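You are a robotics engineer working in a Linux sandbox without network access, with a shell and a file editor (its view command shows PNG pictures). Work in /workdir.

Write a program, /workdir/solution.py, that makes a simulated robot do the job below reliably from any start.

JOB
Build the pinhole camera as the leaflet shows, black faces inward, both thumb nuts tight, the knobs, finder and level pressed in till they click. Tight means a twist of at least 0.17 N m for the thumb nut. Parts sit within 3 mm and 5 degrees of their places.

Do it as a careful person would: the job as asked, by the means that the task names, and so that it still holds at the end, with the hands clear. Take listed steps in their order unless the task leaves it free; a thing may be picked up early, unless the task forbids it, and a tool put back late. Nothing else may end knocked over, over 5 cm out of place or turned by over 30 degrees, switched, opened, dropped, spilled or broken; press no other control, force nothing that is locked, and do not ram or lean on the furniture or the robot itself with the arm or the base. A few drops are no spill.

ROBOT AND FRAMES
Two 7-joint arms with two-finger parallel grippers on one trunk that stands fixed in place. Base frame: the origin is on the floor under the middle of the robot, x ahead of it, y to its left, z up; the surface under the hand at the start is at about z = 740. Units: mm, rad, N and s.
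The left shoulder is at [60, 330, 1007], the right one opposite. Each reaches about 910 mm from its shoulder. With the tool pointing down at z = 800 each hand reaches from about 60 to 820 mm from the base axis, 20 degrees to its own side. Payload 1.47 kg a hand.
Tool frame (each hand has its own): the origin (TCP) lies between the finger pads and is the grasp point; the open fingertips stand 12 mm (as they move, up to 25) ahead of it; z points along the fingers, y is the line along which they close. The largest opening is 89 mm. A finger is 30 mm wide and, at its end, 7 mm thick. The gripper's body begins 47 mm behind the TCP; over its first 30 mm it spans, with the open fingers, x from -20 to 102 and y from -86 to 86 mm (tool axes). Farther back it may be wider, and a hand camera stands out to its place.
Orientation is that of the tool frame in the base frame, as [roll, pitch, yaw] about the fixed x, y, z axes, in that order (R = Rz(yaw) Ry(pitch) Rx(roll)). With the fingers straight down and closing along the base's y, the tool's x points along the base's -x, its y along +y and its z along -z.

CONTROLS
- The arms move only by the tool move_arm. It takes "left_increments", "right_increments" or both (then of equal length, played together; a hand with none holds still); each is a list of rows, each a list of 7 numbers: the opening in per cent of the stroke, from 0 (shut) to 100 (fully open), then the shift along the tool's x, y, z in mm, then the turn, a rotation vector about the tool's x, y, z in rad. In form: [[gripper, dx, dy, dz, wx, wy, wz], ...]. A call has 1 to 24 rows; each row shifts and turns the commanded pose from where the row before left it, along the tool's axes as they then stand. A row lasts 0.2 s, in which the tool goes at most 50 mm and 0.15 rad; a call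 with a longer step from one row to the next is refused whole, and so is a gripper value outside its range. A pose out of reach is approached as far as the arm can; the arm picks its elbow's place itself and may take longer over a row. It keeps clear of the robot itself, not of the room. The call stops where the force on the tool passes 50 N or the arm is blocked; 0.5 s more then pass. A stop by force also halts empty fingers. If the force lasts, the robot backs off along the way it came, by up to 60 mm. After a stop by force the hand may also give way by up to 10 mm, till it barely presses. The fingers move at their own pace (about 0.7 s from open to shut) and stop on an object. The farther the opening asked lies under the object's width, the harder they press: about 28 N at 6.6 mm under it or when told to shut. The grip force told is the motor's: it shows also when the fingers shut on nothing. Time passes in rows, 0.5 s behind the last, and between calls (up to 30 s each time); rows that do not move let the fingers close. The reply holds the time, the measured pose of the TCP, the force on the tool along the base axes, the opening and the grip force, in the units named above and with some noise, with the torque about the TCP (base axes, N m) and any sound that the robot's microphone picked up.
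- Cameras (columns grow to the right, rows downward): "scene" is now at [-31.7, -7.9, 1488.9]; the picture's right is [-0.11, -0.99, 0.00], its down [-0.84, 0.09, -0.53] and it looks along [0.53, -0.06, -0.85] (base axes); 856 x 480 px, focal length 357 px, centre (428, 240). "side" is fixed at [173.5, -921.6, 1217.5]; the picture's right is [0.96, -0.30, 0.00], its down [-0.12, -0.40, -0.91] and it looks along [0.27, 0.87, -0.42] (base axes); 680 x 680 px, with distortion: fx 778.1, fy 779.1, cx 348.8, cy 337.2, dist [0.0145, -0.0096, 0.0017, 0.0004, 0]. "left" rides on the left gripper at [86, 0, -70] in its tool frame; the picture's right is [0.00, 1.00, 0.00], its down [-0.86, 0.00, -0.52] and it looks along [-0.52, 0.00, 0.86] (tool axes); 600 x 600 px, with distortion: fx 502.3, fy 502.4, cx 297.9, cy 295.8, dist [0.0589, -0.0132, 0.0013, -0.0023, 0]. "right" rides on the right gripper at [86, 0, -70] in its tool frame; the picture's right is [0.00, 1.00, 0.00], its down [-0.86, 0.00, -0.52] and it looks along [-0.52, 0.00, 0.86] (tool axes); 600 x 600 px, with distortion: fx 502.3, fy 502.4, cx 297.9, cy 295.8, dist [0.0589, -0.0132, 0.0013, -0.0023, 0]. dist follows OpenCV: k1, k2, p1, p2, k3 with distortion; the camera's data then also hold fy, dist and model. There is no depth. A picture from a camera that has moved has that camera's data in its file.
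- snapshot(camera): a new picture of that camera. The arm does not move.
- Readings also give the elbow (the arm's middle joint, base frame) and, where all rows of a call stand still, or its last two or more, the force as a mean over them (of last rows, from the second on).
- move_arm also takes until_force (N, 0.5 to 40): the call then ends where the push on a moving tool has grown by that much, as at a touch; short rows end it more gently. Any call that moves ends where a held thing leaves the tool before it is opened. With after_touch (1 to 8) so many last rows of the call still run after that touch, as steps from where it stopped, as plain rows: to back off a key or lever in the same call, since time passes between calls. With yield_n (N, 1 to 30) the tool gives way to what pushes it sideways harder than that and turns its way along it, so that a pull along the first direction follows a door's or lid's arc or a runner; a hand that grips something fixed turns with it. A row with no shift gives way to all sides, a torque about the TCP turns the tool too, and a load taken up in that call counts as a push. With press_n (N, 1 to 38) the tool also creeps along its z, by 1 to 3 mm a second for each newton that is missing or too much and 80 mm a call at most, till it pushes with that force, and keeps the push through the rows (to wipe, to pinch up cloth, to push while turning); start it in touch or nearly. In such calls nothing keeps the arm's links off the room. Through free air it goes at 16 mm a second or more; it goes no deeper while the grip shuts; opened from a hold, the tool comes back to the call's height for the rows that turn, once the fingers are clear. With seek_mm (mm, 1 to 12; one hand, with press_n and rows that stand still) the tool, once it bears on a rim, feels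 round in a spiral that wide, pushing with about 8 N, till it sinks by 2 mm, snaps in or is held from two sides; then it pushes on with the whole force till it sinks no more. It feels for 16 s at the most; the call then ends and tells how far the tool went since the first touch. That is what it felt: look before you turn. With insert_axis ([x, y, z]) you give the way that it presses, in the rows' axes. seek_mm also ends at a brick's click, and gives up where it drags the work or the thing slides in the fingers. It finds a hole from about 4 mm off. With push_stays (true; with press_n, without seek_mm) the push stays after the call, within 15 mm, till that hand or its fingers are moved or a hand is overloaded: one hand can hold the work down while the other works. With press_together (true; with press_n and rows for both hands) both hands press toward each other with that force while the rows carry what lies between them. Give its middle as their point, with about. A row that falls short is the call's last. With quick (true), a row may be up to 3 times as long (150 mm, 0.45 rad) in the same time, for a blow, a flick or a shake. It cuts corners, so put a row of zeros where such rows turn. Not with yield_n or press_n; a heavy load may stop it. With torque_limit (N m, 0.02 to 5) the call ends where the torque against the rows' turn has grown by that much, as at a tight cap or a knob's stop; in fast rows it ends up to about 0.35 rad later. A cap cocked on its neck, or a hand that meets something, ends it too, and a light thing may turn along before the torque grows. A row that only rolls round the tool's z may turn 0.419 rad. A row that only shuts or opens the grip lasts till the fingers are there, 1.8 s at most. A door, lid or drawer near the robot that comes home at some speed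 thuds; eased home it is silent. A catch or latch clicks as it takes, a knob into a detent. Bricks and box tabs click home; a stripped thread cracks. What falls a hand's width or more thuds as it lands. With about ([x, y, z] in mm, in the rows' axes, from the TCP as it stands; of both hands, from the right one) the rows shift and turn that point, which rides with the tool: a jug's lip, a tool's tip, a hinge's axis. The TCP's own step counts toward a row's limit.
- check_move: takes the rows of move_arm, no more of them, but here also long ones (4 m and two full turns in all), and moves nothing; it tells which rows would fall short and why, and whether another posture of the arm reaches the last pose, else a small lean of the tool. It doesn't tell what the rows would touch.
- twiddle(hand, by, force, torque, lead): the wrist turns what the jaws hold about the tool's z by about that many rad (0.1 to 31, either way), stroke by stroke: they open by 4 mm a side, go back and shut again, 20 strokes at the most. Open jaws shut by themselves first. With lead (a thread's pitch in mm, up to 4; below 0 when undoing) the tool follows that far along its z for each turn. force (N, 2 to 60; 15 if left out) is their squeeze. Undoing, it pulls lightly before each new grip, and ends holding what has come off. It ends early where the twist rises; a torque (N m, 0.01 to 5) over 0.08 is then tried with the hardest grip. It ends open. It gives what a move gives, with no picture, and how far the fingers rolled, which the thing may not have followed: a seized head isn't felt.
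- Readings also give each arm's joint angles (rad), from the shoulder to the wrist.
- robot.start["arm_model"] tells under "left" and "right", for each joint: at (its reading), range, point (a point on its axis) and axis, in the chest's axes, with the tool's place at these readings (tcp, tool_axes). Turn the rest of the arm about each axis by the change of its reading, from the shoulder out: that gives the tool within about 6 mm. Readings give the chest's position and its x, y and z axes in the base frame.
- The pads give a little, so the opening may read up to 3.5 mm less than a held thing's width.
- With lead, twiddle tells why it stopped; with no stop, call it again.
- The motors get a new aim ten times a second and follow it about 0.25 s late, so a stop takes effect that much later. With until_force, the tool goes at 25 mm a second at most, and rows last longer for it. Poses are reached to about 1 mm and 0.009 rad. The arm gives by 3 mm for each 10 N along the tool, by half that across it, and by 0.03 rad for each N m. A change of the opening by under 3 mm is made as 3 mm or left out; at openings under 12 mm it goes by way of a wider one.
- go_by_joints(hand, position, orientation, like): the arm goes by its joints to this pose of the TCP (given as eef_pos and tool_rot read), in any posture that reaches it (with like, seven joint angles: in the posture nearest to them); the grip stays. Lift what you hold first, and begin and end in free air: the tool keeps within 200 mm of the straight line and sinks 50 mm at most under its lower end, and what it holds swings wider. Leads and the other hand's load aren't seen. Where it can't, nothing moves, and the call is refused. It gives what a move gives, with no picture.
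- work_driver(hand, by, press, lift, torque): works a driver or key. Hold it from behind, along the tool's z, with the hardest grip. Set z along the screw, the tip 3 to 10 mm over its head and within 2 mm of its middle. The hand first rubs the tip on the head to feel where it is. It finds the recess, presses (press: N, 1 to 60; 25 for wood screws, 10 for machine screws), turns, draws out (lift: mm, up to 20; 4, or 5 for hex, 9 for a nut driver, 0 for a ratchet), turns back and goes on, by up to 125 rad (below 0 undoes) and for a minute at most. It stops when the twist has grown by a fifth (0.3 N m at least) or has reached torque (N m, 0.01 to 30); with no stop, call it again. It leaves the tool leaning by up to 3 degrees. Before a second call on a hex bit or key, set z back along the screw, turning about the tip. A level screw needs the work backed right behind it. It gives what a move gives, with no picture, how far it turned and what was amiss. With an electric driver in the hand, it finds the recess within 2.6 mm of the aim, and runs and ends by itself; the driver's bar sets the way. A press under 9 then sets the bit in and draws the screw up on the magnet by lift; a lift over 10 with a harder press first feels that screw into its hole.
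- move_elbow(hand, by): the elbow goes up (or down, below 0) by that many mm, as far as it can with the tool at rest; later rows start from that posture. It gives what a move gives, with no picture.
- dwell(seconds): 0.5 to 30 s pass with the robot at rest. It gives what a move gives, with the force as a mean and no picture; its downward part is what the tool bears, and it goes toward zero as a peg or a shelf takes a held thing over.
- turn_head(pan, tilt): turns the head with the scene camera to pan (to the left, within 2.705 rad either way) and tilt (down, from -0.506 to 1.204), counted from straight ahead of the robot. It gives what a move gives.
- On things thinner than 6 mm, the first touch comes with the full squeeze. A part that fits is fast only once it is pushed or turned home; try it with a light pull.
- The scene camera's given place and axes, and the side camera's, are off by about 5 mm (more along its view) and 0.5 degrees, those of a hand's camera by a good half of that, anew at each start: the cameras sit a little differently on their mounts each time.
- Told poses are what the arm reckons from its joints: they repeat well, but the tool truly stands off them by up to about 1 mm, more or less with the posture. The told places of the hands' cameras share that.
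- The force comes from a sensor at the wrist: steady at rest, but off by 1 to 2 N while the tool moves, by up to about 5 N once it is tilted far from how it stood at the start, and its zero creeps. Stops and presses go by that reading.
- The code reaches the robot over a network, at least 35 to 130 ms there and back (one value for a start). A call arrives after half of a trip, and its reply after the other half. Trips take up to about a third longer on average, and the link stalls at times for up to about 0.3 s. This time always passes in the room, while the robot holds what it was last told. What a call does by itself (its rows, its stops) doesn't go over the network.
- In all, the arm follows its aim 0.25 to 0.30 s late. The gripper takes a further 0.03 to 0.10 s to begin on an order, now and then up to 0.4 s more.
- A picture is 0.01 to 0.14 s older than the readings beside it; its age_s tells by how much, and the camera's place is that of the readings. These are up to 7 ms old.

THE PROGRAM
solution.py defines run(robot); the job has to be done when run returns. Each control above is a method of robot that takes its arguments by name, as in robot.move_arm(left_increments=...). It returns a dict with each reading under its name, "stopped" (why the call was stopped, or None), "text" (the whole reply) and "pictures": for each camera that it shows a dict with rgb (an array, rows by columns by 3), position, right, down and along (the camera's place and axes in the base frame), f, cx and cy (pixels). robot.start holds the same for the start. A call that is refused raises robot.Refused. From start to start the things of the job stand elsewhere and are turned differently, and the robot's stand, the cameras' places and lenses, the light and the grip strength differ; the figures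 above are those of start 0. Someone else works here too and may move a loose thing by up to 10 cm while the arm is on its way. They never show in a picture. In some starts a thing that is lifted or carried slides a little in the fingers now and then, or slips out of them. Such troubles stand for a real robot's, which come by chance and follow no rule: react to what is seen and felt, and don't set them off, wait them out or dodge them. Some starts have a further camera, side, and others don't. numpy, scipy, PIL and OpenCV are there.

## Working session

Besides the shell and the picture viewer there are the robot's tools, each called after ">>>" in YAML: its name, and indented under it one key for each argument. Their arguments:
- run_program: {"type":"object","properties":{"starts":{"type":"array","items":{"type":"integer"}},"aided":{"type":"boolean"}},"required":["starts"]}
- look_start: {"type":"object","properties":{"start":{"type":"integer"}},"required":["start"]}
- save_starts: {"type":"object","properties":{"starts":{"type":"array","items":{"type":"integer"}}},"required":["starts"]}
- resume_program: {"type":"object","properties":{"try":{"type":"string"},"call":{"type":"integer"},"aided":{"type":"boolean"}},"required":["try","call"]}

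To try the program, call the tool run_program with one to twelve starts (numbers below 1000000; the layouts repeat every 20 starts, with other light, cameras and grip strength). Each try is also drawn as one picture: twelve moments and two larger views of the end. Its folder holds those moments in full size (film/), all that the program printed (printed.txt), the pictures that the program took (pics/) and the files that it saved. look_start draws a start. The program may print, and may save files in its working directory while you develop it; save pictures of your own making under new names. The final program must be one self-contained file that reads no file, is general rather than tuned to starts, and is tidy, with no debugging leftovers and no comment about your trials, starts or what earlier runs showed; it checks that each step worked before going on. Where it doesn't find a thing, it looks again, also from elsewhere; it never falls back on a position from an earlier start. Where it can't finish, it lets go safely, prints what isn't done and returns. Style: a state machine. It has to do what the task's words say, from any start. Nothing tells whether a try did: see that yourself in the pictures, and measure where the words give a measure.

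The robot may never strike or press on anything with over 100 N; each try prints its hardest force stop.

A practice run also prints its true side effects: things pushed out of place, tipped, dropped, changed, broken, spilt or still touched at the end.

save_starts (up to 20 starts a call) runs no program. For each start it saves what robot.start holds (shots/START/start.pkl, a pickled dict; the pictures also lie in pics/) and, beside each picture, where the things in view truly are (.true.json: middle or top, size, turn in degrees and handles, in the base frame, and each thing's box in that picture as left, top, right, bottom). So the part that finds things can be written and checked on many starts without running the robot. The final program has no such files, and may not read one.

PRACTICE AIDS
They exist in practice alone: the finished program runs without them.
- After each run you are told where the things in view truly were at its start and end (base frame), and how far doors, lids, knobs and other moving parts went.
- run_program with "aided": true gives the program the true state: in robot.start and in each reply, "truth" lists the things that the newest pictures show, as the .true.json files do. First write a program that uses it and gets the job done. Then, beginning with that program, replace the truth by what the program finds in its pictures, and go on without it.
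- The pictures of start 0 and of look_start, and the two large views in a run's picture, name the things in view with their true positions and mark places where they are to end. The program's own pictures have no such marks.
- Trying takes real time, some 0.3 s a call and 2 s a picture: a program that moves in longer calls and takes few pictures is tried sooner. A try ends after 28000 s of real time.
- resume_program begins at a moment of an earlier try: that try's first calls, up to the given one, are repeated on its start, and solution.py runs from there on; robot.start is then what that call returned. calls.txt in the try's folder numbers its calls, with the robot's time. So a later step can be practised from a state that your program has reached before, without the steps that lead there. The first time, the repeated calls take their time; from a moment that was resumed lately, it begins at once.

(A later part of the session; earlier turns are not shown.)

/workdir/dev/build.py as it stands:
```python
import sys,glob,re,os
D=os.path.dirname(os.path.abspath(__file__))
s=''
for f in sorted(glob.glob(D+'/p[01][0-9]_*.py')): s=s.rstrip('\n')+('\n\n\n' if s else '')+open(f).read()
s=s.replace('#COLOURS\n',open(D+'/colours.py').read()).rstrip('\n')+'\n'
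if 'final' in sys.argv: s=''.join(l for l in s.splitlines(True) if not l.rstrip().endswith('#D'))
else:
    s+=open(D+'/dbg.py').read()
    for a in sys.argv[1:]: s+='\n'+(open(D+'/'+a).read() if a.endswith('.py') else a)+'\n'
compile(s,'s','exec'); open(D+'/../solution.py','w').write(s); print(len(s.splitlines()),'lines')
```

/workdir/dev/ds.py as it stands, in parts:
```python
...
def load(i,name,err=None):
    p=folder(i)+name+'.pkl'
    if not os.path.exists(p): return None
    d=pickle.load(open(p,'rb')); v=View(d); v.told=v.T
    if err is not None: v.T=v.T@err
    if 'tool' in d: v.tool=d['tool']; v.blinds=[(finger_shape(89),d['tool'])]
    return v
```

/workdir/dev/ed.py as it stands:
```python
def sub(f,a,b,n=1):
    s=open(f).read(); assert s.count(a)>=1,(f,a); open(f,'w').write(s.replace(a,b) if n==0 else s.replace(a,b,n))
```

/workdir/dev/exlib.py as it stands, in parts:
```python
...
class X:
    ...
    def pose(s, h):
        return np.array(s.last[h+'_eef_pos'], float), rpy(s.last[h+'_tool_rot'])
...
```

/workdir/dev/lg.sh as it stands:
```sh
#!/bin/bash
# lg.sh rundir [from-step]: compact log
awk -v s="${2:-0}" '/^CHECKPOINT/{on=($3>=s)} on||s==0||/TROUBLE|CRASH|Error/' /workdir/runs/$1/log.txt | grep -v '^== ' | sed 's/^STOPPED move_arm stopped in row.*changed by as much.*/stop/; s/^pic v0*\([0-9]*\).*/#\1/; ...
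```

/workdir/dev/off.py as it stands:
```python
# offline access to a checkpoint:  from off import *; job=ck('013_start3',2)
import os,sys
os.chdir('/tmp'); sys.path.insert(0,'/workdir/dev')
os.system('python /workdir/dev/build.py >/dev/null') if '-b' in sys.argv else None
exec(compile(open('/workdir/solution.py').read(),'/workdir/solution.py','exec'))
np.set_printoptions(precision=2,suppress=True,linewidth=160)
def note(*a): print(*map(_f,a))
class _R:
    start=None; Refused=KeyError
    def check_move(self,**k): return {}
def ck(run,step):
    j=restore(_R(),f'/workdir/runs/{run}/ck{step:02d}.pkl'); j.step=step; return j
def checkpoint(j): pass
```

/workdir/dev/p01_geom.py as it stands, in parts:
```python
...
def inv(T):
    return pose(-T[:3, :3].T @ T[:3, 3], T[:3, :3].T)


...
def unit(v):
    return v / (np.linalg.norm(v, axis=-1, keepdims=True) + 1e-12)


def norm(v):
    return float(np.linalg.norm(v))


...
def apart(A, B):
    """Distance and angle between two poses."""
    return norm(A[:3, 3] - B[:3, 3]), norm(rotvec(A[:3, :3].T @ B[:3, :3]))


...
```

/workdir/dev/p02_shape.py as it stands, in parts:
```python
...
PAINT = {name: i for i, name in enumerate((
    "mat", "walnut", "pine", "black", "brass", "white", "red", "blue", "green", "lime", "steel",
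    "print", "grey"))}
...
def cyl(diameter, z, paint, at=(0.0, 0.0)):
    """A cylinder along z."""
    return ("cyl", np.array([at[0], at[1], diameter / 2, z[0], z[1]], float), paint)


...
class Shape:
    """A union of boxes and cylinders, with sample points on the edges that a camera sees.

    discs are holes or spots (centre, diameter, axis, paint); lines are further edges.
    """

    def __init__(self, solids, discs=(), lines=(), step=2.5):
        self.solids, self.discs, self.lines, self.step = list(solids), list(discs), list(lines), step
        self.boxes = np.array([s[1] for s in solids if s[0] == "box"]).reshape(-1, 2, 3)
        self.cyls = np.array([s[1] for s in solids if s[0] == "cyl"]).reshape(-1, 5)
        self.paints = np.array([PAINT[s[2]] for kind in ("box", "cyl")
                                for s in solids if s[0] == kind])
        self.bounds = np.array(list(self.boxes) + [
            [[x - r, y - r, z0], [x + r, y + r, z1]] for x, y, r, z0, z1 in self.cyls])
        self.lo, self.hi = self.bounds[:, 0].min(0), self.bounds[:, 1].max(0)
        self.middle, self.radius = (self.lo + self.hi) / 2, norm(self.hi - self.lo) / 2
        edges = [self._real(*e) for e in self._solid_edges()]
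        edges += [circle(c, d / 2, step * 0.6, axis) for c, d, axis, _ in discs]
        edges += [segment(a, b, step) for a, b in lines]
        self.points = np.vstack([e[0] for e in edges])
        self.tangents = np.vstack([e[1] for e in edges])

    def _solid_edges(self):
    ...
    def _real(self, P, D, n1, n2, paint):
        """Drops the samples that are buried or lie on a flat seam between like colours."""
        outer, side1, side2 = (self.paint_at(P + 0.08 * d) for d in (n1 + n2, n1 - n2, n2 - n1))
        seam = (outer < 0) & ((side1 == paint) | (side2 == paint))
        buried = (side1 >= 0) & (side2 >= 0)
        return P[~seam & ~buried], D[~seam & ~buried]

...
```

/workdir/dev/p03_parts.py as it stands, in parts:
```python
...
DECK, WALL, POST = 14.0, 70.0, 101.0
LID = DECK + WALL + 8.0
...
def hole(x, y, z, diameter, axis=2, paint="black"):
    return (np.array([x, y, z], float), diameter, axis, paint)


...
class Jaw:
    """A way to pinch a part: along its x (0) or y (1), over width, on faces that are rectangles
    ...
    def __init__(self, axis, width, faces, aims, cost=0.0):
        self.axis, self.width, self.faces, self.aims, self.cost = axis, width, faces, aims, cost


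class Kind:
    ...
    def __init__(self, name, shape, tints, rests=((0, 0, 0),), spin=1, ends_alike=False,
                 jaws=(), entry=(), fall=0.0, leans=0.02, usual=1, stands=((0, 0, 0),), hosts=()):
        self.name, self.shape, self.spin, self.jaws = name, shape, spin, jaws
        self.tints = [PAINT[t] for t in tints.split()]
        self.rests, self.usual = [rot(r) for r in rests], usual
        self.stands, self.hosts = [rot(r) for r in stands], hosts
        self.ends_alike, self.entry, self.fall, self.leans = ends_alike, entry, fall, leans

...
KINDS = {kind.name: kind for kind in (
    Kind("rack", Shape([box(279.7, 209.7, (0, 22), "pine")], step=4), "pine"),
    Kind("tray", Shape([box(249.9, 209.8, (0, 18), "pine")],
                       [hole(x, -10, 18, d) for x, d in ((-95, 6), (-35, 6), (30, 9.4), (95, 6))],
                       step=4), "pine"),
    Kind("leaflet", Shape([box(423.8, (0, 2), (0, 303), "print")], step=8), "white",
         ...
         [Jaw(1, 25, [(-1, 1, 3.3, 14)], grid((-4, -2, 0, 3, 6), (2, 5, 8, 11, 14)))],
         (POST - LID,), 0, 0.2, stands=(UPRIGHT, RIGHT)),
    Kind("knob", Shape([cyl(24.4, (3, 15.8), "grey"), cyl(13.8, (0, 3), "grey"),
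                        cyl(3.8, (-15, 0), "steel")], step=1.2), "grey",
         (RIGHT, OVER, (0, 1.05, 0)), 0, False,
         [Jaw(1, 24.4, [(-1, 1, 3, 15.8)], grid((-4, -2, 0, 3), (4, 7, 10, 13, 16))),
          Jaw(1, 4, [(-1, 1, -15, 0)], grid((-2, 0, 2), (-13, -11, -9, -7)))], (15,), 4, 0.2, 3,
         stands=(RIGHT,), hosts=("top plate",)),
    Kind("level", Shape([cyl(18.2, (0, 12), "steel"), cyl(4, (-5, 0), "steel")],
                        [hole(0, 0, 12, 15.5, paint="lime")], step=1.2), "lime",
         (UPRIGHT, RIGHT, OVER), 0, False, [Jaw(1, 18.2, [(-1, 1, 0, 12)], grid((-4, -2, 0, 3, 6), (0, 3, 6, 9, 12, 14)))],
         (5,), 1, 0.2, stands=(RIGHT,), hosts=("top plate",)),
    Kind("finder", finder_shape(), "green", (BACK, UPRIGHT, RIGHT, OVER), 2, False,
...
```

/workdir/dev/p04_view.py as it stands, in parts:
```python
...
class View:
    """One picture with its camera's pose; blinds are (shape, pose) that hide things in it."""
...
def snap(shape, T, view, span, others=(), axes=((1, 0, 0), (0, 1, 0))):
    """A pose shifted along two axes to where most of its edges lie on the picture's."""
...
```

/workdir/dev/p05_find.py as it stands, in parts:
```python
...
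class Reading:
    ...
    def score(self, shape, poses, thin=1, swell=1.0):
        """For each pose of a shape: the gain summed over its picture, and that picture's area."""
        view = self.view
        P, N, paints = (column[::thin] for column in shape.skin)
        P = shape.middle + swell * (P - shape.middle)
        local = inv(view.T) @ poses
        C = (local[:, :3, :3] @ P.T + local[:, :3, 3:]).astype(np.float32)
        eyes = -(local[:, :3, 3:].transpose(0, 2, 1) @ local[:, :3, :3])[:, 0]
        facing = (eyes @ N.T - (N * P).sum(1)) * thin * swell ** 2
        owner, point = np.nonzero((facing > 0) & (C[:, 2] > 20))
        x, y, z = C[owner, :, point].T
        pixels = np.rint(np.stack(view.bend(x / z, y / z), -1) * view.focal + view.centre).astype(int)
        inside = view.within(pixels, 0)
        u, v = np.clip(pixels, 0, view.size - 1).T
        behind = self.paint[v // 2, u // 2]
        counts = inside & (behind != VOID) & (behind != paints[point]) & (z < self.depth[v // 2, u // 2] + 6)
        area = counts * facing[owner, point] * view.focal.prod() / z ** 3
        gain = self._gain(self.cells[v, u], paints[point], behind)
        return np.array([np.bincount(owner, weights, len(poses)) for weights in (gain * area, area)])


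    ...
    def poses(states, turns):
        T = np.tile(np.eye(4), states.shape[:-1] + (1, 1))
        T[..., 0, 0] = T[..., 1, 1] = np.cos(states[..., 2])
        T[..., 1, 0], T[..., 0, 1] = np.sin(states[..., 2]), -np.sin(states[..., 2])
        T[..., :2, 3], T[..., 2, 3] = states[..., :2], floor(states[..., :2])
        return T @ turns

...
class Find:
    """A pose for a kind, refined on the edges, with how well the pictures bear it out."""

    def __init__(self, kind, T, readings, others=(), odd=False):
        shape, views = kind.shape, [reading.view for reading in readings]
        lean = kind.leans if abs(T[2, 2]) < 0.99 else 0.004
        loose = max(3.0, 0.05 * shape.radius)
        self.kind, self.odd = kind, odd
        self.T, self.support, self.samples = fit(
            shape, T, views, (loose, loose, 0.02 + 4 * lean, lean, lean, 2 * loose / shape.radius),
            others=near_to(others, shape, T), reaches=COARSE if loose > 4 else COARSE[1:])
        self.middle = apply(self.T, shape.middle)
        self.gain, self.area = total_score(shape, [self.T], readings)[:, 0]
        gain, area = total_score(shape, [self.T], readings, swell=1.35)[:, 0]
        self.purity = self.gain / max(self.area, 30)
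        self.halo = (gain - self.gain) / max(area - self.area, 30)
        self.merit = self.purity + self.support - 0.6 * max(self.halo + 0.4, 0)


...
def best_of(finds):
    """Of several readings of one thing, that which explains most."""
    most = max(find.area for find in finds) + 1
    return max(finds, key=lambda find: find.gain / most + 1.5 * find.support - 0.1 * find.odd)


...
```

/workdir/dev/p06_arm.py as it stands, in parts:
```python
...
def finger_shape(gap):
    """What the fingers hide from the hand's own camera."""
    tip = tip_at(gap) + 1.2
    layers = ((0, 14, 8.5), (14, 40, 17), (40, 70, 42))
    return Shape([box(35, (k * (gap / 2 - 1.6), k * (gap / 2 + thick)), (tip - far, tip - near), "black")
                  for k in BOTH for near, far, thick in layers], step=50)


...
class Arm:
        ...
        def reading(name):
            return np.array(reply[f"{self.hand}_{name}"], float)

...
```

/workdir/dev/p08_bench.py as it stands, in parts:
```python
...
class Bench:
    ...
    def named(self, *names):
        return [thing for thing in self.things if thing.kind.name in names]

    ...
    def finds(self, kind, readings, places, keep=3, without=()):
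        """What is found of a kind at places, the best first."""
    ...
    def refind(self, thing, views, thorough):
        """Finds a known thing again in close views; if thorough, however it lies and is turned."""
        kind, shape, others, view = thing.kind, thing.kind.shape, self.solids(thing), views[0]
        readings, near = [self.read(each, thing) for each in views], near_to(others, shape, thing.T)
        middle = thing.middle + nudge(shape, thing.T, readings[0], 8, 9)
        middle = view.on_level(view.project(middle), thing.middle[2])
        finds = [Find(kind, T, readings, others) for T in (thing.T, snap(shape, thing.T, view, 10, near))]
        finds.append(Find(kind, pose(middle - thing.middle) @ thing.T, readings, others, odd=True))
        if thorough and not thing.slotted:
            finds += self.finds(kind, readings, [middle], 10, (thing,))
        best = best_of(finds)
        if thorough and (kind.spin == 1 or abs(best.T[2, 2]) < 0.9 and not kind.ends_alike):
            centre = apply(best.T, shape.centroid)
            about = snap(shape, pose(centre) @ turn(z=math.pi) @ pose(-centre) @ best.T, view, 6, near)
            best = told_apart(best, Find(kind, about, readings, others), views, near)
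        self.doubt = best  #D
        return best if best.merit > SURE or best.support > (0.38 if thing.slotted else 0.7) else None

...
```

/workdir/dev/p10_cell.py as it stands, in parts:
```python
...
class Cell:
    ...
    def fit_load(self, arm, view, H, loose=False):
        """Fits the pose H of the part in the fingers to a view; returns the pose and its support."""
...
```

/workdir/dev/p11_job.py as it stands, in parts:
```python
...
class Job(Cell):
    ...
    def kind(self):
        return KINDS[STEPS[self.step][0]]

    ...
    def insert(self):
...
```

View /workdir/v/a.png

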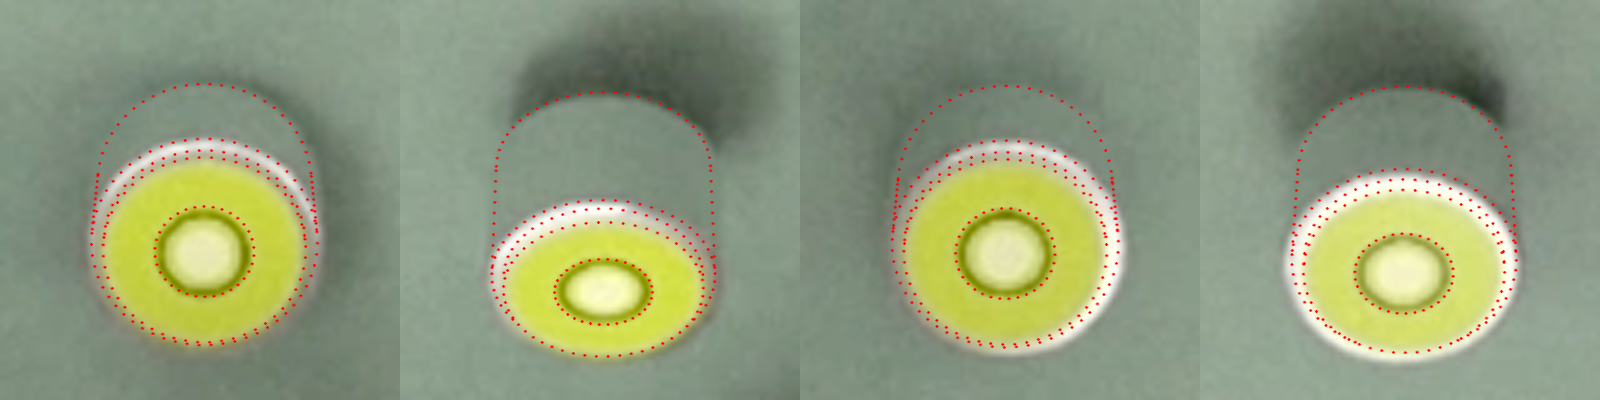

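```bash
cd /workdir/dev; export OMP_NUM_THREADS=1; cat > /tmp/e.py <<'E'
import sys; sys.path.insert(0,'/workdir/dev')
from ed import sub
sub('p02_shape.py','''        edges = [self._real(*e) for e in self._solid_edges()]
''','''        edges = [self._real(*e) for e in self._solid_edges()]
        for centre, diameter, _, _ in discs:
            keeps = [np.abs(np.linalg.norm(P - centre, axis=1) - diameter / 2) > 0.8 for P, _ in edges]
            edges = [edge for edge, keep in zip(edges, keeps) if keep.any()]
''')
sub('p02_shape.py','''discs are holes or spots (centre, diameter, axis, paint); lines are further edges.''','''discs are holes or spots (centre, diameter, axis, paint); the rim of one stands for a bevelled
    edge that runs right beside it. lines are further edges.''')
sub('p03_parts.py','''cyl(3.8, (-15, 0), "steel")], step=1.2)''','''cyl(3.8, (-15, 0), "steel")], [hole(0, 0, 15.8, 23.1, paint="grey")], step=1.2)''')
sub('p03_parts.py','''Shape([cyl(18.2, (0, 12), "steel"), cyl(4, (-5, 0), "steel")],
                        [hole(0, 0, 12, 15.5, paint="lime")], step=1.2)''','''Shape([cyl(18, (0, 12.7), "steel"), cyl(4, (-5, 0), "steel")],
                        [hole(0, 0, 13.5, d, paint="lime") for d in (15.3, 7.6)], step=1.2)''')
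sub('p03_parts.py','Jaw(1, 18.2, [(-1, 1, 0, 12)]','Jaw(1, 18, [(-1, 1, 0, 12.7)]')
sub('p05_find.py','''        area = counts * facing''','''        counts &= (paints[point] != PAINT["steel"]) | ((poses[:, 2, :3] @ unit(N).T)[owner, point] > 0.5)
        area = counts * facing''')
sub('p05_find.py','''the gain summed over its picture, and that picture's area."""''','''the gain summed over its picture, and that picture's area.
        Steel counts only where it faces up: elsewhere it mirrors what lies around it."""''')
sub('p05_find.py','''    def __init__(self, kind, T, readings, others=(), odd=False):
        shape, views = kind.shape, [reading.view for reading in readings]
        lean = kind.leans if abs(T[2, 2]) < 0.99 else 0.004
        loose = max(3.0, 0.05 * shape.radius)
''','''    def __init__(self, kind, T, readings, others=(), odd=False, lean=0.002):
        shape, views = kind.shape, [reading.view for reading in readings]
        loose = max(3.0, 0.05 * shape.radius)
''')
sub('p05_find.py','(loose, loose, 0.02 + 4 * lean, lean, lean,','(loose, loose, 0.03 + 10 * lean, lean, lean,')
sub('p08_bench.py','''        finds = [Find(kind, T, readings, others) for T in (thing.T, snap(shape, thing.T, view, 10, near))]
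        finds.append(Find(kind, pose(middle - thing.middle) @ thing.T, readings, others, odd=True))
        if thorough and not thing.slotted:
            finds += self.finds(kind, readings, [middle], 10, (thing,))
        best = best_of(finds)
''','''        finds = [Find(kind, T, readings, others) for T in (thing.T, snap(shape, thing.T, view, 10, near))]
        finds.append(Find(kind, pose(middle - thing.middle) @ thing.T, readings, others, odd=True))
        if thorough and not thing.slotted:
            finds += self.finds(kind, readings, [middle], 10, (thing,))
        best = best_of(finds)
        if thorough and best.support < 0.75 and not thing.slotted:
            leaning = best_of([Find(kind, find.T, readings, others, lean=0.2) for find in (best, finds[-1])])
            note("leaning", best.support, leaning.support, apart(best.T, leaning.T))  #D
            best = leaning if leaning.support > best.support + 0.12 else best
''')
sub('p03_parts.py','fall=0.0, leans=0.02, usual=1','fall=0.0, usual=1')
sub('p03_parts.py','self.ends_alike, self.entry, self.fall, self.leans = ends_alike, entry, fall, leans','self.ends_alike, self.entry, self.fall = ends_alike, entry, fall')
sub('p03_parts.py','(POST - LID,), 0, 0.2, stands','(POST - LID,), 0, stands')
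sub('p03_parts.py','(15,), 4, 0.2, 3,','(15,), 4, 3,')
sub('p03_parts.py','(5,), 1, 0.2, stands','(5,), 1, stands')
E
python /tmp/e.py; python build.py; cat > /tmp/k6.py <<'E'
import sys; sys.path.insert(0,'/workdir/dev')
from off import *
def gv(run,n):
    import glob
    d,items=pickle.load(open(glob.glob(f'/workdir/runs/{run}/v{n:03d}_*')[0],'rb')); d.pop('_tones',0)
    v=View.__new__(View); v.__dict__.update(d); v.rgb=cv2.imdecode(d['rgb'],1)[...,::-1].copy(); v.blinds=[(finger_shape(round(d['gap'])),v.tool)]
    return v,items
j=ck('021_start5',16); b=j.bench; th=b.named('level')[0]
for ns in ([18],[18,19],[21,22]):
    t=time.time(); b.refind(th,[gv('021_start5',n)[0] for n in ns],True); f=b.doubt; print(f.T[2,2],f.merit,f.purity,f.support,time.time()-t)
arm=j.arms[0]
for n in (4,5,11,12):
    v,it=gv('021_start5',n); H=inv(v.tool)@it[1][1]; arm.load=(KINDS['knob'].shape,H)
    j.fit_load(arm,v,H); j.fit_load(arm,v,H,True)
j=ck('018_start5',14); b=j.bench; th=b.named('knob')[0]
for ns in ([1],[1,2],[9]):
    v,it=gv('021_start5',ns[0]); th=min(b.named('knob'),key=lambda t:norm(t.middle-it[0][1][:3,3]))
    t=time.time(); b.refind(th,[gv('021_start5',n)[0] for n in ns],True); f=b.doubt; print(f.T[2,2],f.merit,f.purity,f.support,time.time()-t)
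E
python /tmp/k6.py
```

```text
2477 lines
leaning 0.66 0.60 (0.51 0.07)
0.9999998914691868 1.2247847721517338 0.5601737092741181 0.6646110628776156 0.5094518661499023
leaning 0.56 0.55 (0.77 0.09)
0.9999999497924349 1.1786168485685633 0.617695695996409 0.5609211525721544 0.8773148059844971
leaning 0.52 0.73 (1.10 0.26)
0.9999460095765303 1.3685571532059664 0.6486091618660179 0.7298554633814752 0.909127950668335
load [0.7 -0.1 -0.1] -0.00 0.66
loose [2.2 -0.0 -1.3] -1.11 0.84
load [0.7 -0.1 -0.1] -0.01 0.61
loose [2.3 -0.1 -1.4] -1.04 0.81
load [-0.1 -0.0 -0.0] 0.03 0.37
loose [3.3 0.1 0.4] -6.23 0.79
load [0.1 -0.1 -0.0] 0.03 0.56
loose [1.0 0.1 2.7] -6.70 0.84
leaning 0.51 0.50 (3.09 0.04)
told apart (29.04 14.62)
0.0008551613502825427 1.3209422116932101 0.814354807000591 0.5065874046926191 0.5162148475646973
leaning 0.39 0.42 (0.48 0.05)
0.0010914548177489687 1.562381989845905 0.9346338277178711 0.6277481621280339 0.8340027332305908
leaning 0.74 0.75 (1.89 0.06)
0.0004177898834340711 1.676258787269392 0.9402594490826052 0.7359993381867868 0.6498875617980957
```

```bash
cd /workdir/dev; python build.py "RESUME='/workdir/runs/018_start5/ck14.pkl'"
```

```text
2479 lines
```

>>> resume_program:
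  try: "018_start5"
  call: 460

```text
start 5: the program ran to its end; ended at 1406 s after 363 calls; force stops 1, the hardest at 50 N; side effects: none; picture: runs/022_start5/film.png
truly, at the start (base frame, mm): camera base middle [426.0, 107.0, 790.0], turned -100.0 degrees; end block middle [597.0, 249.0, 775.0], turned 34.0 degrees; light baffle middle [292.0, 460.0, 778.0], turned 7.0 degrees; film roller middle [455.0, -175.0, 790.0], turned -89.0 degrees; end block middle [534.0, 119.0, 775.0], turned -97.0 degrees; light baffle middle [301.0, 381.0, 778.0], turned 7.0 degrees; film roller middle [457.0, -235.0, 790.0], turned -89.0 degrees; film roll middle [612.0, 73.0, 772.0], turned 7.0 degrees; empty spool middle [314.0, 272.0, 794.0], turned -83.0 degrees; front panel middle [377.0, 425.0, 779.0], turned -83.0 degrees; window panel middle [451.0, 434.0, 779.0], turned -83.0 degrees; pinhole plate middle [393.0, 281.0, 778.0], turned -83.0 degrees; sliding shutter middle [467.0, 290.0, 792.0], turned -83.0 degrees; top plate middle [597.0, -136.0, 772.0], turned -89.0 degrees; thumb nut middle [297.0, -149.0, 747.0], turned -148.0 degrees; thumb nut middle [319.0, -319.0, 747.0], turned 85.0 degrees
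truly, at the end (base frame, mm): camera base middle [428.0, 110.0, 790.0], turned -101.0 degrees; end block middle [412.0, 31.0, 789.0], turned -101.0 degrees; end block middle [442.0, 188.0, 789.0], turned 79.0 degrees; front panel middle [403.0, 114.0, 789.0], turned -101.0 degrees; window panel middle [452.0, 105.0, 789.0], turned 79.0 degrees; sliding shutter middle [467.0, 290.0, 792.0], turned -83.0 degrees; top plate middle [427.0, 110.0, 828.0], turned -101.0 degrees; thumb nut middle [443.0, 188.0, 839.0], turned -157.0 degrees; thumb nut middle [412.0, 31.0, 839.0], turned 109.0 degrees; winding knob middle [437.0, 162.0, 832.0], turned 77.0 degrees; winding knob middle [417.0, 58.0, 832.0], turned 84.0 degrees; frame finder middle [443.0, 109.0, 841.0], turned 78.0 degrees; bubble level middle [422.0, 83.0, 835.0], turned 109.0 degrees; panel holder middle [377.0, 375.0, 751.0], turned -83.0 degrees
approach: the right arm was stopped on its way
verify: the finder isn't seen on its seat
approach: the finder isn't seen before the fingers
approach: the finder isn't seen before the fingers
inspect: the finder isn't where it was seen
inspect: the finder isn't where it was seen
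verify: the finder isn't seen on its seat
Not done: finder, shutter
finish: the right arm was stopped on its way
```

```bash
cd /workdir/dev; ./lg.sh 022_start5 0 200
```

```text
leaning 0.50 0.55 (3.76 0.04)|told apart (28.37 14.80)|inspect knob moved [-2.0 -0.2 2.6] 12.78 zz 0.00 merit 1.37 0.86 0.50 -0.86|#1|leaning 0.44 0.46 (1.30 0.08)|inspect knob moved [13.9 4.9 -0.3] 170.00 zz 0.50 merit 1.24 0.80 0.44 -0.80|#2|plan knob  left 4.59 tip [5.0 0.0 6.5] tilts 30.11 30.00 gap 40.40 early 2.00|approach knob moved [-4.7 -1.4 0.0] 1.86 zz 0.50 merit 1.45 0.98 0.47 -0.89|#3|gap 23.80 24.40 [-1.1 0.3 -0.1]|load [-0.1 -0.0 0.0] -0.00 0.25|loose [3.8 -0.2 4.4] -11.15 0.80|#4|load [-0.0 -0.1 0.0] 0.00 0.25|load [-0.0 0.0 -0.0] -0.00 0.84|#5|SLID|base [1.2 0.5 -0.0] 0.57 0.53|base moved? [1.2 0.6 -0.0] 0.52|host [-0.2 -0.1 -0.0] 0.03 0.82|#6|load [0.1 -0.0 0.0] 0.00 0.74|base [0.5 0.2 0.0] -0.01 0.45|base moved? [0.5 0.3 0.0] 0.45|host [0.0 -0.4 -0.0] 0.00 0.77|#7|aligned [0.5 0.5] [-0.2 0.1 0.2]|stop|lowered 19.14 [0.4 0.6] [0.0 -0.1 2.3]|load [0.5 0.1 0.1] 0.03 0.76|loose [1.8 0.3 1.1] -5.15 0.82|#8|load [-0.1 0.0 0.1] 0.01 0.73|load [-0.0 -0.0 -0.0] -0.00 0.78|#9|SLID|base [0.0 0.1 0.0] 0.01 0.50|base moved? [0.0 0.1 0.0] 0.50|host [-0.0 -0.3 -0.0] -0.12 0.76|#10|retry 1 missed [2.6 1.1] aim [0.0 0.0]|stop|lowered 14.49 [0.8 -0.3] [0.0 0.3 1.7]|retry 2 missed [0.8 -0.3] aim [-0.2 0.0]|lowered 1.89 [-0.5 0.7] [0.1 0.0 0.9]|stop|touch 1.67|SOUND heard snap|pressed 0.17 [-7.5 6.7 28.1]|base [-0.6 -0.5 0.0] -0.29 0.60|verify [0.3 -0.3 0.7] [0.0 0.3 0.0] 0.80 161|#11
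CK step 15 knob call 57|leaning 0.48 0.50 (2.48 0.07)|told apart (13.25 21.90)|inspect knob moved [-19.4 -1.0 0.0] 176.34 zz -0.03 merit 1.26 0.84 0.41 -0.44|#12|leaning 0.58 0.58 (0.06 0.01)|inspect knob moved [-0.9 -0.2 1.2] 5.04 zz -0.00 merit 1.52 0.95 0.58 -0.56|#13|plan knob  left 7.99 tip [3.8 0.0 11.5] tilts 30.04 60.00 gap 40.40 early 4.00|approach knob moved [-0.5 -1.1 0.0] 2.48 zz -0.00 merit 1.52 0.88 0.64 -0.87|#14|gap 24.10 24.40 [-1.6 -0.1 0.0]|load [-0.2 -0.1 0.0] -0.14 0.42|loose [1.0 -0.1 0.3] -3.85 0.77|base [0.3 0.1 0.0] 1.10 0.92|host [-0.1 -0.1 0.0] -0.04 0.92|#15|load [-0.1 0.0 0.0] -0.13 0.40|base [0.1 -0.3 0.0] -0.22 0.74|host [-0.0 -0.1 0.0] -0.21 0.74|#16|aligned [-0.2 -0.1] [-0.2 0.2 -0.1]|lowered 3.96 [-0.3 -0.1] [-0.2 -0.5 1.8]|stop|touch 1.67|SOUND heard snap|pressed 0.27 [-8.3 8.6 28.0]|base [0.4 0.1 0.0] -0.37 0.54|base moved? [0.4 0.1 0.0] 0.54|verify [0.6 -0.6 1.5] [0.1 0.2 0.0] 0.80 146|#17
CK step 16 level call 101|leaning 0.66 0.66 (0.29 0.11)|inspect level moved [0.8 0.2 -0.0] 11.74 zz 1.00 merit 1.20 0.55 0.66 -0.47|#18|leaning 0.57 0.65 (0.63 0.12)|inspect level moved [1.0 0.1 0.1] 9.17 zz 1.00 merit 1.19 0.62 0.57 -0.41|#19|plan level  left 2.92 tip [3.0 0.0 2.0] tilts 0.03 0.00 gap 34 early 1.00|approach level moved [0.4 0.1 -0.0] 1.07 zz 1.00 merit 1.22 0.62 0.60 -0.51|#20|gap 18.70 18 [-0.2 0.0 0.1]|load [-0.3 0.2 -0.1] -0.20 0.64|loose [1.2 0.1 -1.3] -2.44 0.75|base [-0.0 -0.1 -0.0] 0.00 0.47|base moved? [-0.0 -0.1 -0.0] 0.47|host [0.1 -0.3 0.0] -0.22 0.60|#21|load [0.1 0.0 -0.1] -0.14 0.68|base [-0.4 0.1 -0.0] 0.25 0.42|base moved? [0.1 0.0 0.0] 0.42|host [0.1 -0.3 0.0] -0.24 0.49|#22|aligned [0.4 0.0] [0.2 0.2 0.0]|stop|lowered 3.73 [0.5 -0.4] [-0.3 0.1 0.4]|stop|touch 0.87|SOUND heard snap|pressed -0.63 [-9.8 5.4 28.4]|base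 [-0.3 -0.4 0.0] -0.18 0.55|verify [0.1 -0.4 0.6] [0.1 -0.1 0.0] 0.69 210|#23
CK step 17 finder call 136|told apart (0.70 -3.21)|inspect finder moved [-1.0 3.4 -4.4] 90.68 zz 0.00 merit 1.70 0.93 0.77 -1.07|#24|plan finder  right 8.61 tip [0.0 -4.6 19.6] tilts 44.89 45.00 gap 43 early 0.00|TROUBLE approach the right arm was stopped on its way|leaning 0.73 0.76 (0.47 0.02)|inspect finder moved [0.1 0.2 -0.0] 0.32 zz -0.00 merit 1.68 0.94 0.73 -0.92|#25|plan finder STAGE right 1.70 tip [0.0 7.0 13.0] tilts 0.06 0.00 gap 43 early 0.00|approach finder moved [0.5 0.2 0.0] 0.20 zz 0.00 merit 1.47 0.87 0.60 -0.82|#26|gap 28.10 27 [-0.1 0.4 0.4]|load [-0.3 0.1 0.1] -0.19 0.63|loose [-0.6 0.1 0.5] -0.84 0.65|#27|stop|lowered -0.12 [-0.5 -0.1] [-0.9 1.2 1.0]|leaning 0.56 0.60 (1.82 0.06)|told apart (3.13 0.00)|inspect finder moved [-0.7 0.9 0.0] 0.23 zz -0.00 merit 1.40 0.84 0.56 -0.86|#28|leaning 0.63 0.64 (0.15 0.02)|told apart (3.19 -5.29)|inspect finder moved [-0.7 0.9 -0.0] 0.19 zz 0.00 merit 1.44 0.81 0.63 -0.75|#29|plan finder  right 6.56 tip [0.0 0.5 23.7] tilts 30.00 60.00 gap 43 early 2.00|approach finder moved [-0.6 0.2 0.0] 0.58 zz 0.00 merit 1.62 0.93 0.71 -0.38|#30|gap 28.10 27 [-0.3 0.4 0.9]|load [-0.6 -0.0 -0.0] -0.15 0.57|loose [-10.9 -0.1 5.8] 14.21 0.93|#31|load [-0.0 -0.0 0.0] 0.00 0.51|load [-0.0 -0.1 -0.0] -0.01 0.92|#32|SLID|base [1.2 0.5 0.0] 0.61 0.57|host [0.0 -0.1 -0.0] -0.07 0.68|#33|load [-0.1 -0.0 0.0] -0.00 0.90|base [-0.0 -0.1 -0.0] 0.12 0.59|host [0.0 -0.2 -0.0] -0.05 0.83|#34|aligned [-0.1 0.3] [0.1 0.1 0.2]|lowered 2.14 [-0.1 0.4] [-0.1 0.7 0.4]|touch -1.13|pressed -8.03 [-6.9 -4.1 26.9]|base [0.3 -0.2 0.0] -0.23 0.55|base moved? [0.3 -0.3 0.0] 0.55|verify [0.2 0.3 -2.6] [-0.1 0.0 0.1] 0.18 207|#35|base [0.3 0.6 0.0] 0.16 0.59|verify [0.0 0.2 0.6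] [-0.3 -0.0 -0.4] 0.20 247|#36|touch -0.83|pressed -8.33 [-8.6 -9.0 37.9]|base [-0.0 -0.3 -0.0] -0.02 0.55|verify [0.2 -0.8 -1.0] [0.3 0.1 -0.5] 0.39 122|#37|base [0.1 -0.2 0.0] -0.17 0.51|base moved? [0.1 -0.1 0.0] 0.51|verify [0.2 0.3 2.2] [-0.2 -0.1 0.2] 0.20 254|#38|TROUBLE verify the finder isn't seen on its seat|base [-0.2 -0.2 0.0] 0.07 0.67|seek finder [192.0 161.7 755.3] -1.00 0.91 0.59 0.32|#39|leaning 0.14 0.17 (2.50 0.14)|inspect finder NOT FOUND [-5.6 8.1 -6.4] 90.01 zz -0.00 merit 0.80 0.66 0.14 -0.46|#40|leaning 0.16 0.18 (0.68 0.08)|inspect finder moved [-14.8 7.8 -6.4] 90.01 zz 0.00 merit 1.10 0.94 0.16 -0.89|#41|plan finder  right 6.58 tip [0.0 -7.6 15.6] tilts 45.00 45.00 gap 43 early 2.00|approach finder NOT FOUND [-24.9 2.2 -0.0] 0.09 zz 0.00 merit -0.76 -0.97 0.21 -0.97|#42|TROUBLE approach the finder isn't seen before the fingers|leaning 0.24 0.30 (1.35 0.06)|told apart (0.05 -1.78)|inspect finder NOT FOUND [8.6 -2.2 0.0] 0.30 zz 0.00 merit 0.24 0.00 0.24 -0.60|#43|leaning 0.19 0.20 (0.47 0.01)|inspect finder moved [-2.4 5.8 0.0] 0.26 zz 0.00 merit 1.00 0.81 0.19 -0.81|#44|plan finder  right 6.58 tip [0.0 -7.6 15.6] tilts 44.96 45.00 gap 43 early 2.00|approach finder NOT FOUND [-23.4 5.0 -0.0] 0.49 zz 0.00 merit -0.75 -0.96 0.21 -0.97|#45|TROUBLE approach the finder isn't seen before the fingers|no route left [174.9 169.5 861.9]|no route left [177.7 170.3 861.9]|no route left [172.0 170.2 861.9]|leaning 0.20 0.22 (0.24 0.07)|told apart (-28.33 -32.41)|inspect finder NOT FOUND [10.5 6.3 -0.0] 1.05 zz 0.00 merit 0.11 0.00 0.20 -0.26|#46|leaning 0.17 0.20 (1.08 0.04)|told apart (-26.47 -27.62)|inspect finder NOT FOUND [-0.4 0.2 0.0] 0.58 zz 0.00 merit 0.17 0.00 0.17 -0.74|#47|TROUBLE inspect the finder isn't where it was seen|#48|#49|seek finder [470.3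 143.3 755.3] 1.00 0.84 0.54 0.64|#50|leaning 0.26 0.25 (2.31 0.08)|inspect finder NOT FOUND [-8.0 1.8 -0.0] 0.32 zz 1.00 merit -0.71 -0.98 0.26 -0.96|#51|leaning 0.22 0.23 (2.37 0.09)|inspect finder NOT FOUND [-8.1 1.7 -0.0] 0.57 zz 1.00 merit -0.74 -0.97 0.22 -0.94|#52|TROUBLE inspect the finder isn't where it was seen|base [-0.4 -0.2 0.0] 0.05 0.57|seek finder [444.6 105.4 841.0] 0.00 1.58 0.84 0.74|#53|leaning 0.75 0.77 (0.43 0.02)|inspect finder moved [0.3 -0.0 0.0] 0.74 zz 0.00 merit 1.60 0.85 0.75 -1.29|#54|plan finder  right 7.18 tip [0.0 1.7 24.7] tilts 29.84 60.00 gap 43 early 2.00|approach finder moved [-0.8 0.9 0.0] 0.20 zz 0.00 merit 1.58 0.82 0.77 -0.71|#55|gap 28.10 27 [-0.5 0.2 0.2]|load [0.1 0.4 -0.0] -0.26 0.58|loose [-10.3 -0.0 5.6] 14.06 0.92|#56|load [0.1 0.0 0.0] -0.11 0.56|load [-0.0 0.0 0.0] 0.01 0.91|#57|SLID|base [0.0 1.0 -0.0] 0.22 0.54|base moved? [0.0 1.0 -0.0] 0.54|host [0.1 -0.4 -0.0] -0.09 0.57|#58|load [-0.1 0.0 -0.0] -0.07 0.84|base [0.3 -0.4 0.0] -0.10 0.60|host [0.0 -0.3 0.0] -0.02 0.76|#59|aligned [-0.1 0.2] [0.0 -0.1 -0.2]|lowered 1.43 [0.2 -0.3] [-0.4 0.8 0.0]|touch -0.83|pressed -7.93 [-8.0 -6.2 27.9]|base [0.1 0.1 0.0] -0.21 0.54|base moved? [0.1 0.1 0.0] 0.54|verify [-0.1 0.6 -0.7] [-0.1 -0.1 -0.2] 0.09 213|#60|base [0.1 -0.1 0.0] 0.16 0.58|verify [0.1 0.6 -0.2] [-0.2 -0.0 -0.3] 0.20 238|#61|touch -0.33|STOPPED move_arm stopped in row 6 (right hand): the force on the tool passed its limit at 50 N (the readings are from after the stop); the commanded pose is now the measured one|pressed -7.73 [-0.8 0.2 2.7]|base [-0.0 -0.0 -0.0] 0.00 0.57|verify [0.3 0.4 2.1] [-0.1 -0.0 -0.3] 0.28 137|#62|base [0.0 -0.1 0.0] -0.09 0.56|verify [-0.8 0.3 2.3] [-0.1 -0.1 0.4] 0.23 254|#63|TROUBLE verify the finder isn't seen on its seat|TROUBLE finish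 the right arm was stopped on its way|
```

```bash
cd /workdir/dev; wc -l p*.py colours.py dbg.py; cat st.sh lg.sh; cat pv.py; cat off.py; cat ed.py; ls /workdir/runs
```

```text
    21 p00_head.py
    65 p01_geom.py
   212 p02_shape.py
   204 p03_parts.py
   217 p04_view.py
   246 p05_find.py
   235 p06_arm.py
    68 p07_route.py
   184 p08_bench.py
   200 p09_plan.py
   247 p10_cell.py
   468 p11_job.py
    17 pv.py
    43 colours.py
    64 dbg.py
  2491 total
#!/bin/bash
# per-step retries and verify supports
for r in "$@"; do echo -n "$r: "; awk '/^CHECKPOINT/{if(n!="")printf "%s%s r%d %s| ",n,s,r,v; n=substr($4,1,4); r=0; v=""; s=""} /^retry/{r++} /^plan.*STAGE/{s=s"S"} /^verify/{v=$(NF-1)} /^TROUBLE|^CRASH/{s=s"!"} END{printf "%s%s r%d %s\n",n,s,r,v}' /workdir/runs/$r/log.txt; done
#!/bin/bash
# lg.sh rundir [from-step]: compact log
awk -v s="${2:-0}" '/^CHECKPOINT/{on=($3>=s)} on||s==0||/TROUBLE|CRASH|Error/' /workdir/runs/$1/log.txt | grep -v '^== ' | sed 's/^STOPPED move_arm stopped in row.*changed by as much.*/stop/; s/^pic v0*\([0-9]*\).*/#\1/; s/^CHECKPOINT/\nCK/' | cut -c1-${3:-230} | tr '\n' '|' | sed 's/||/\n/g'; echo
# usage: pv.py rundir n1 n2 ... [-s scale] [-raw]: overlay montage of saved views -> ../v/a.png
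from lib0 import *
import sys,glob
def getv(run,n):
    p=glob.glob(f'{D}/../runs/{run}/v{int(n):03d}_*.pkl')[0]
    d,items=pickle.load(open(p,'rb')); v=View.__new__(View); v.__dict__.update(d); v.rgb=cv2.imdecode(d['rgb'],1)[...,::-1].copy()
    if d['gap']: v.blinds=[(finger_shape(round(d['gap'])),v.tool)]
    return v,[(Shape(*a),T) for a,T in items],os.path.basename(p)[:-4]
if __name__=='__main__':
    a=sys.argv[1:]; raw='-raw' in a; full='-full' in a; a=[x for x in a if x[0]!='-']; ims=[]; run=None
    for x in a:
        if 'start' in x: run=x; continue
        v,items,name=getv(run,x); sh,T=items[0]; c=apply(T,sh.middle); u=np.clip(v.project(c),60,540); r=int(max(60,min(300,1.35*sh.radius*502/norm(c-v.eye))))
        if full: u=np.array([300,300]); r=300
        x0,y0=[int(np.clip(q-r,0,600-2*r)) for q in u]; S=480 if len(a)<=7 else 360
        im=overlay(v,[] if raw else items,(x0,y0,x0+2*r,y0+2*r),S/(2*r)); cv2.putText(im,run[-7:]+' '+name,(2,12),0,.45,(255,255,0)); ims.append(im)
    mont(ims,min(len(ims),3 if len(ims)<=6 else 4),'../v/a.png')
# offline access to a checkpoint:  from off import *; job=ck('013_start3',2)
import os,sys
os.chdir('/tmp'); sys.path.insert(0,'/workdir/dev')
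os.system('python /workdir/dev/build.py >/dev/null') if '-b' in sys.argv else None
exec(compile(open('/workdir/solution.py').read(),'/workdir/solution.py','exec'))
np.set_printoptions(precision=2,suppress=True,linewidth=160)
def note(*a): print(*map(_f,a))
class _R:
    start=None; Refused=KeyError
    def check_move(self,**k): return {}
def ck(run,step):
    j=restore(_R(),f'/workdir/runs/{run}/ck{step:02d}.pkl'); j.step=step; return j
def checkpoint(j): pass
def sub(f,a,b,n=1):
    s=open(f).read(); assert s.count(a)>=1,(f,a); open(f,'w').write(s.replace(a,b) if n==0 else s.replace(a,b,n))
002_start1
003_start0
004_start0
004_start1
005_start0
005_start4
006_start0
008_start0
009_start0
010_start1
011_start20
011_start21
011_start22
011_start23
011_start24
011_start25
011_start26
011_start27
011_start28
011_start29
011_start30
011_start31
012_start32
012_start33
012_start34
012_start35
012_start36
012_start37
012_start38
012_start39
013_start0
013_start3
013_start5
014_start0
014_start3
014_start5
015_start0
015_start5
016_start0
016_start3
016_start5
017_start0
017_start1
017_start3
017_start5
018_start5
019_start5
020_start5
021_start5
022_start5
```

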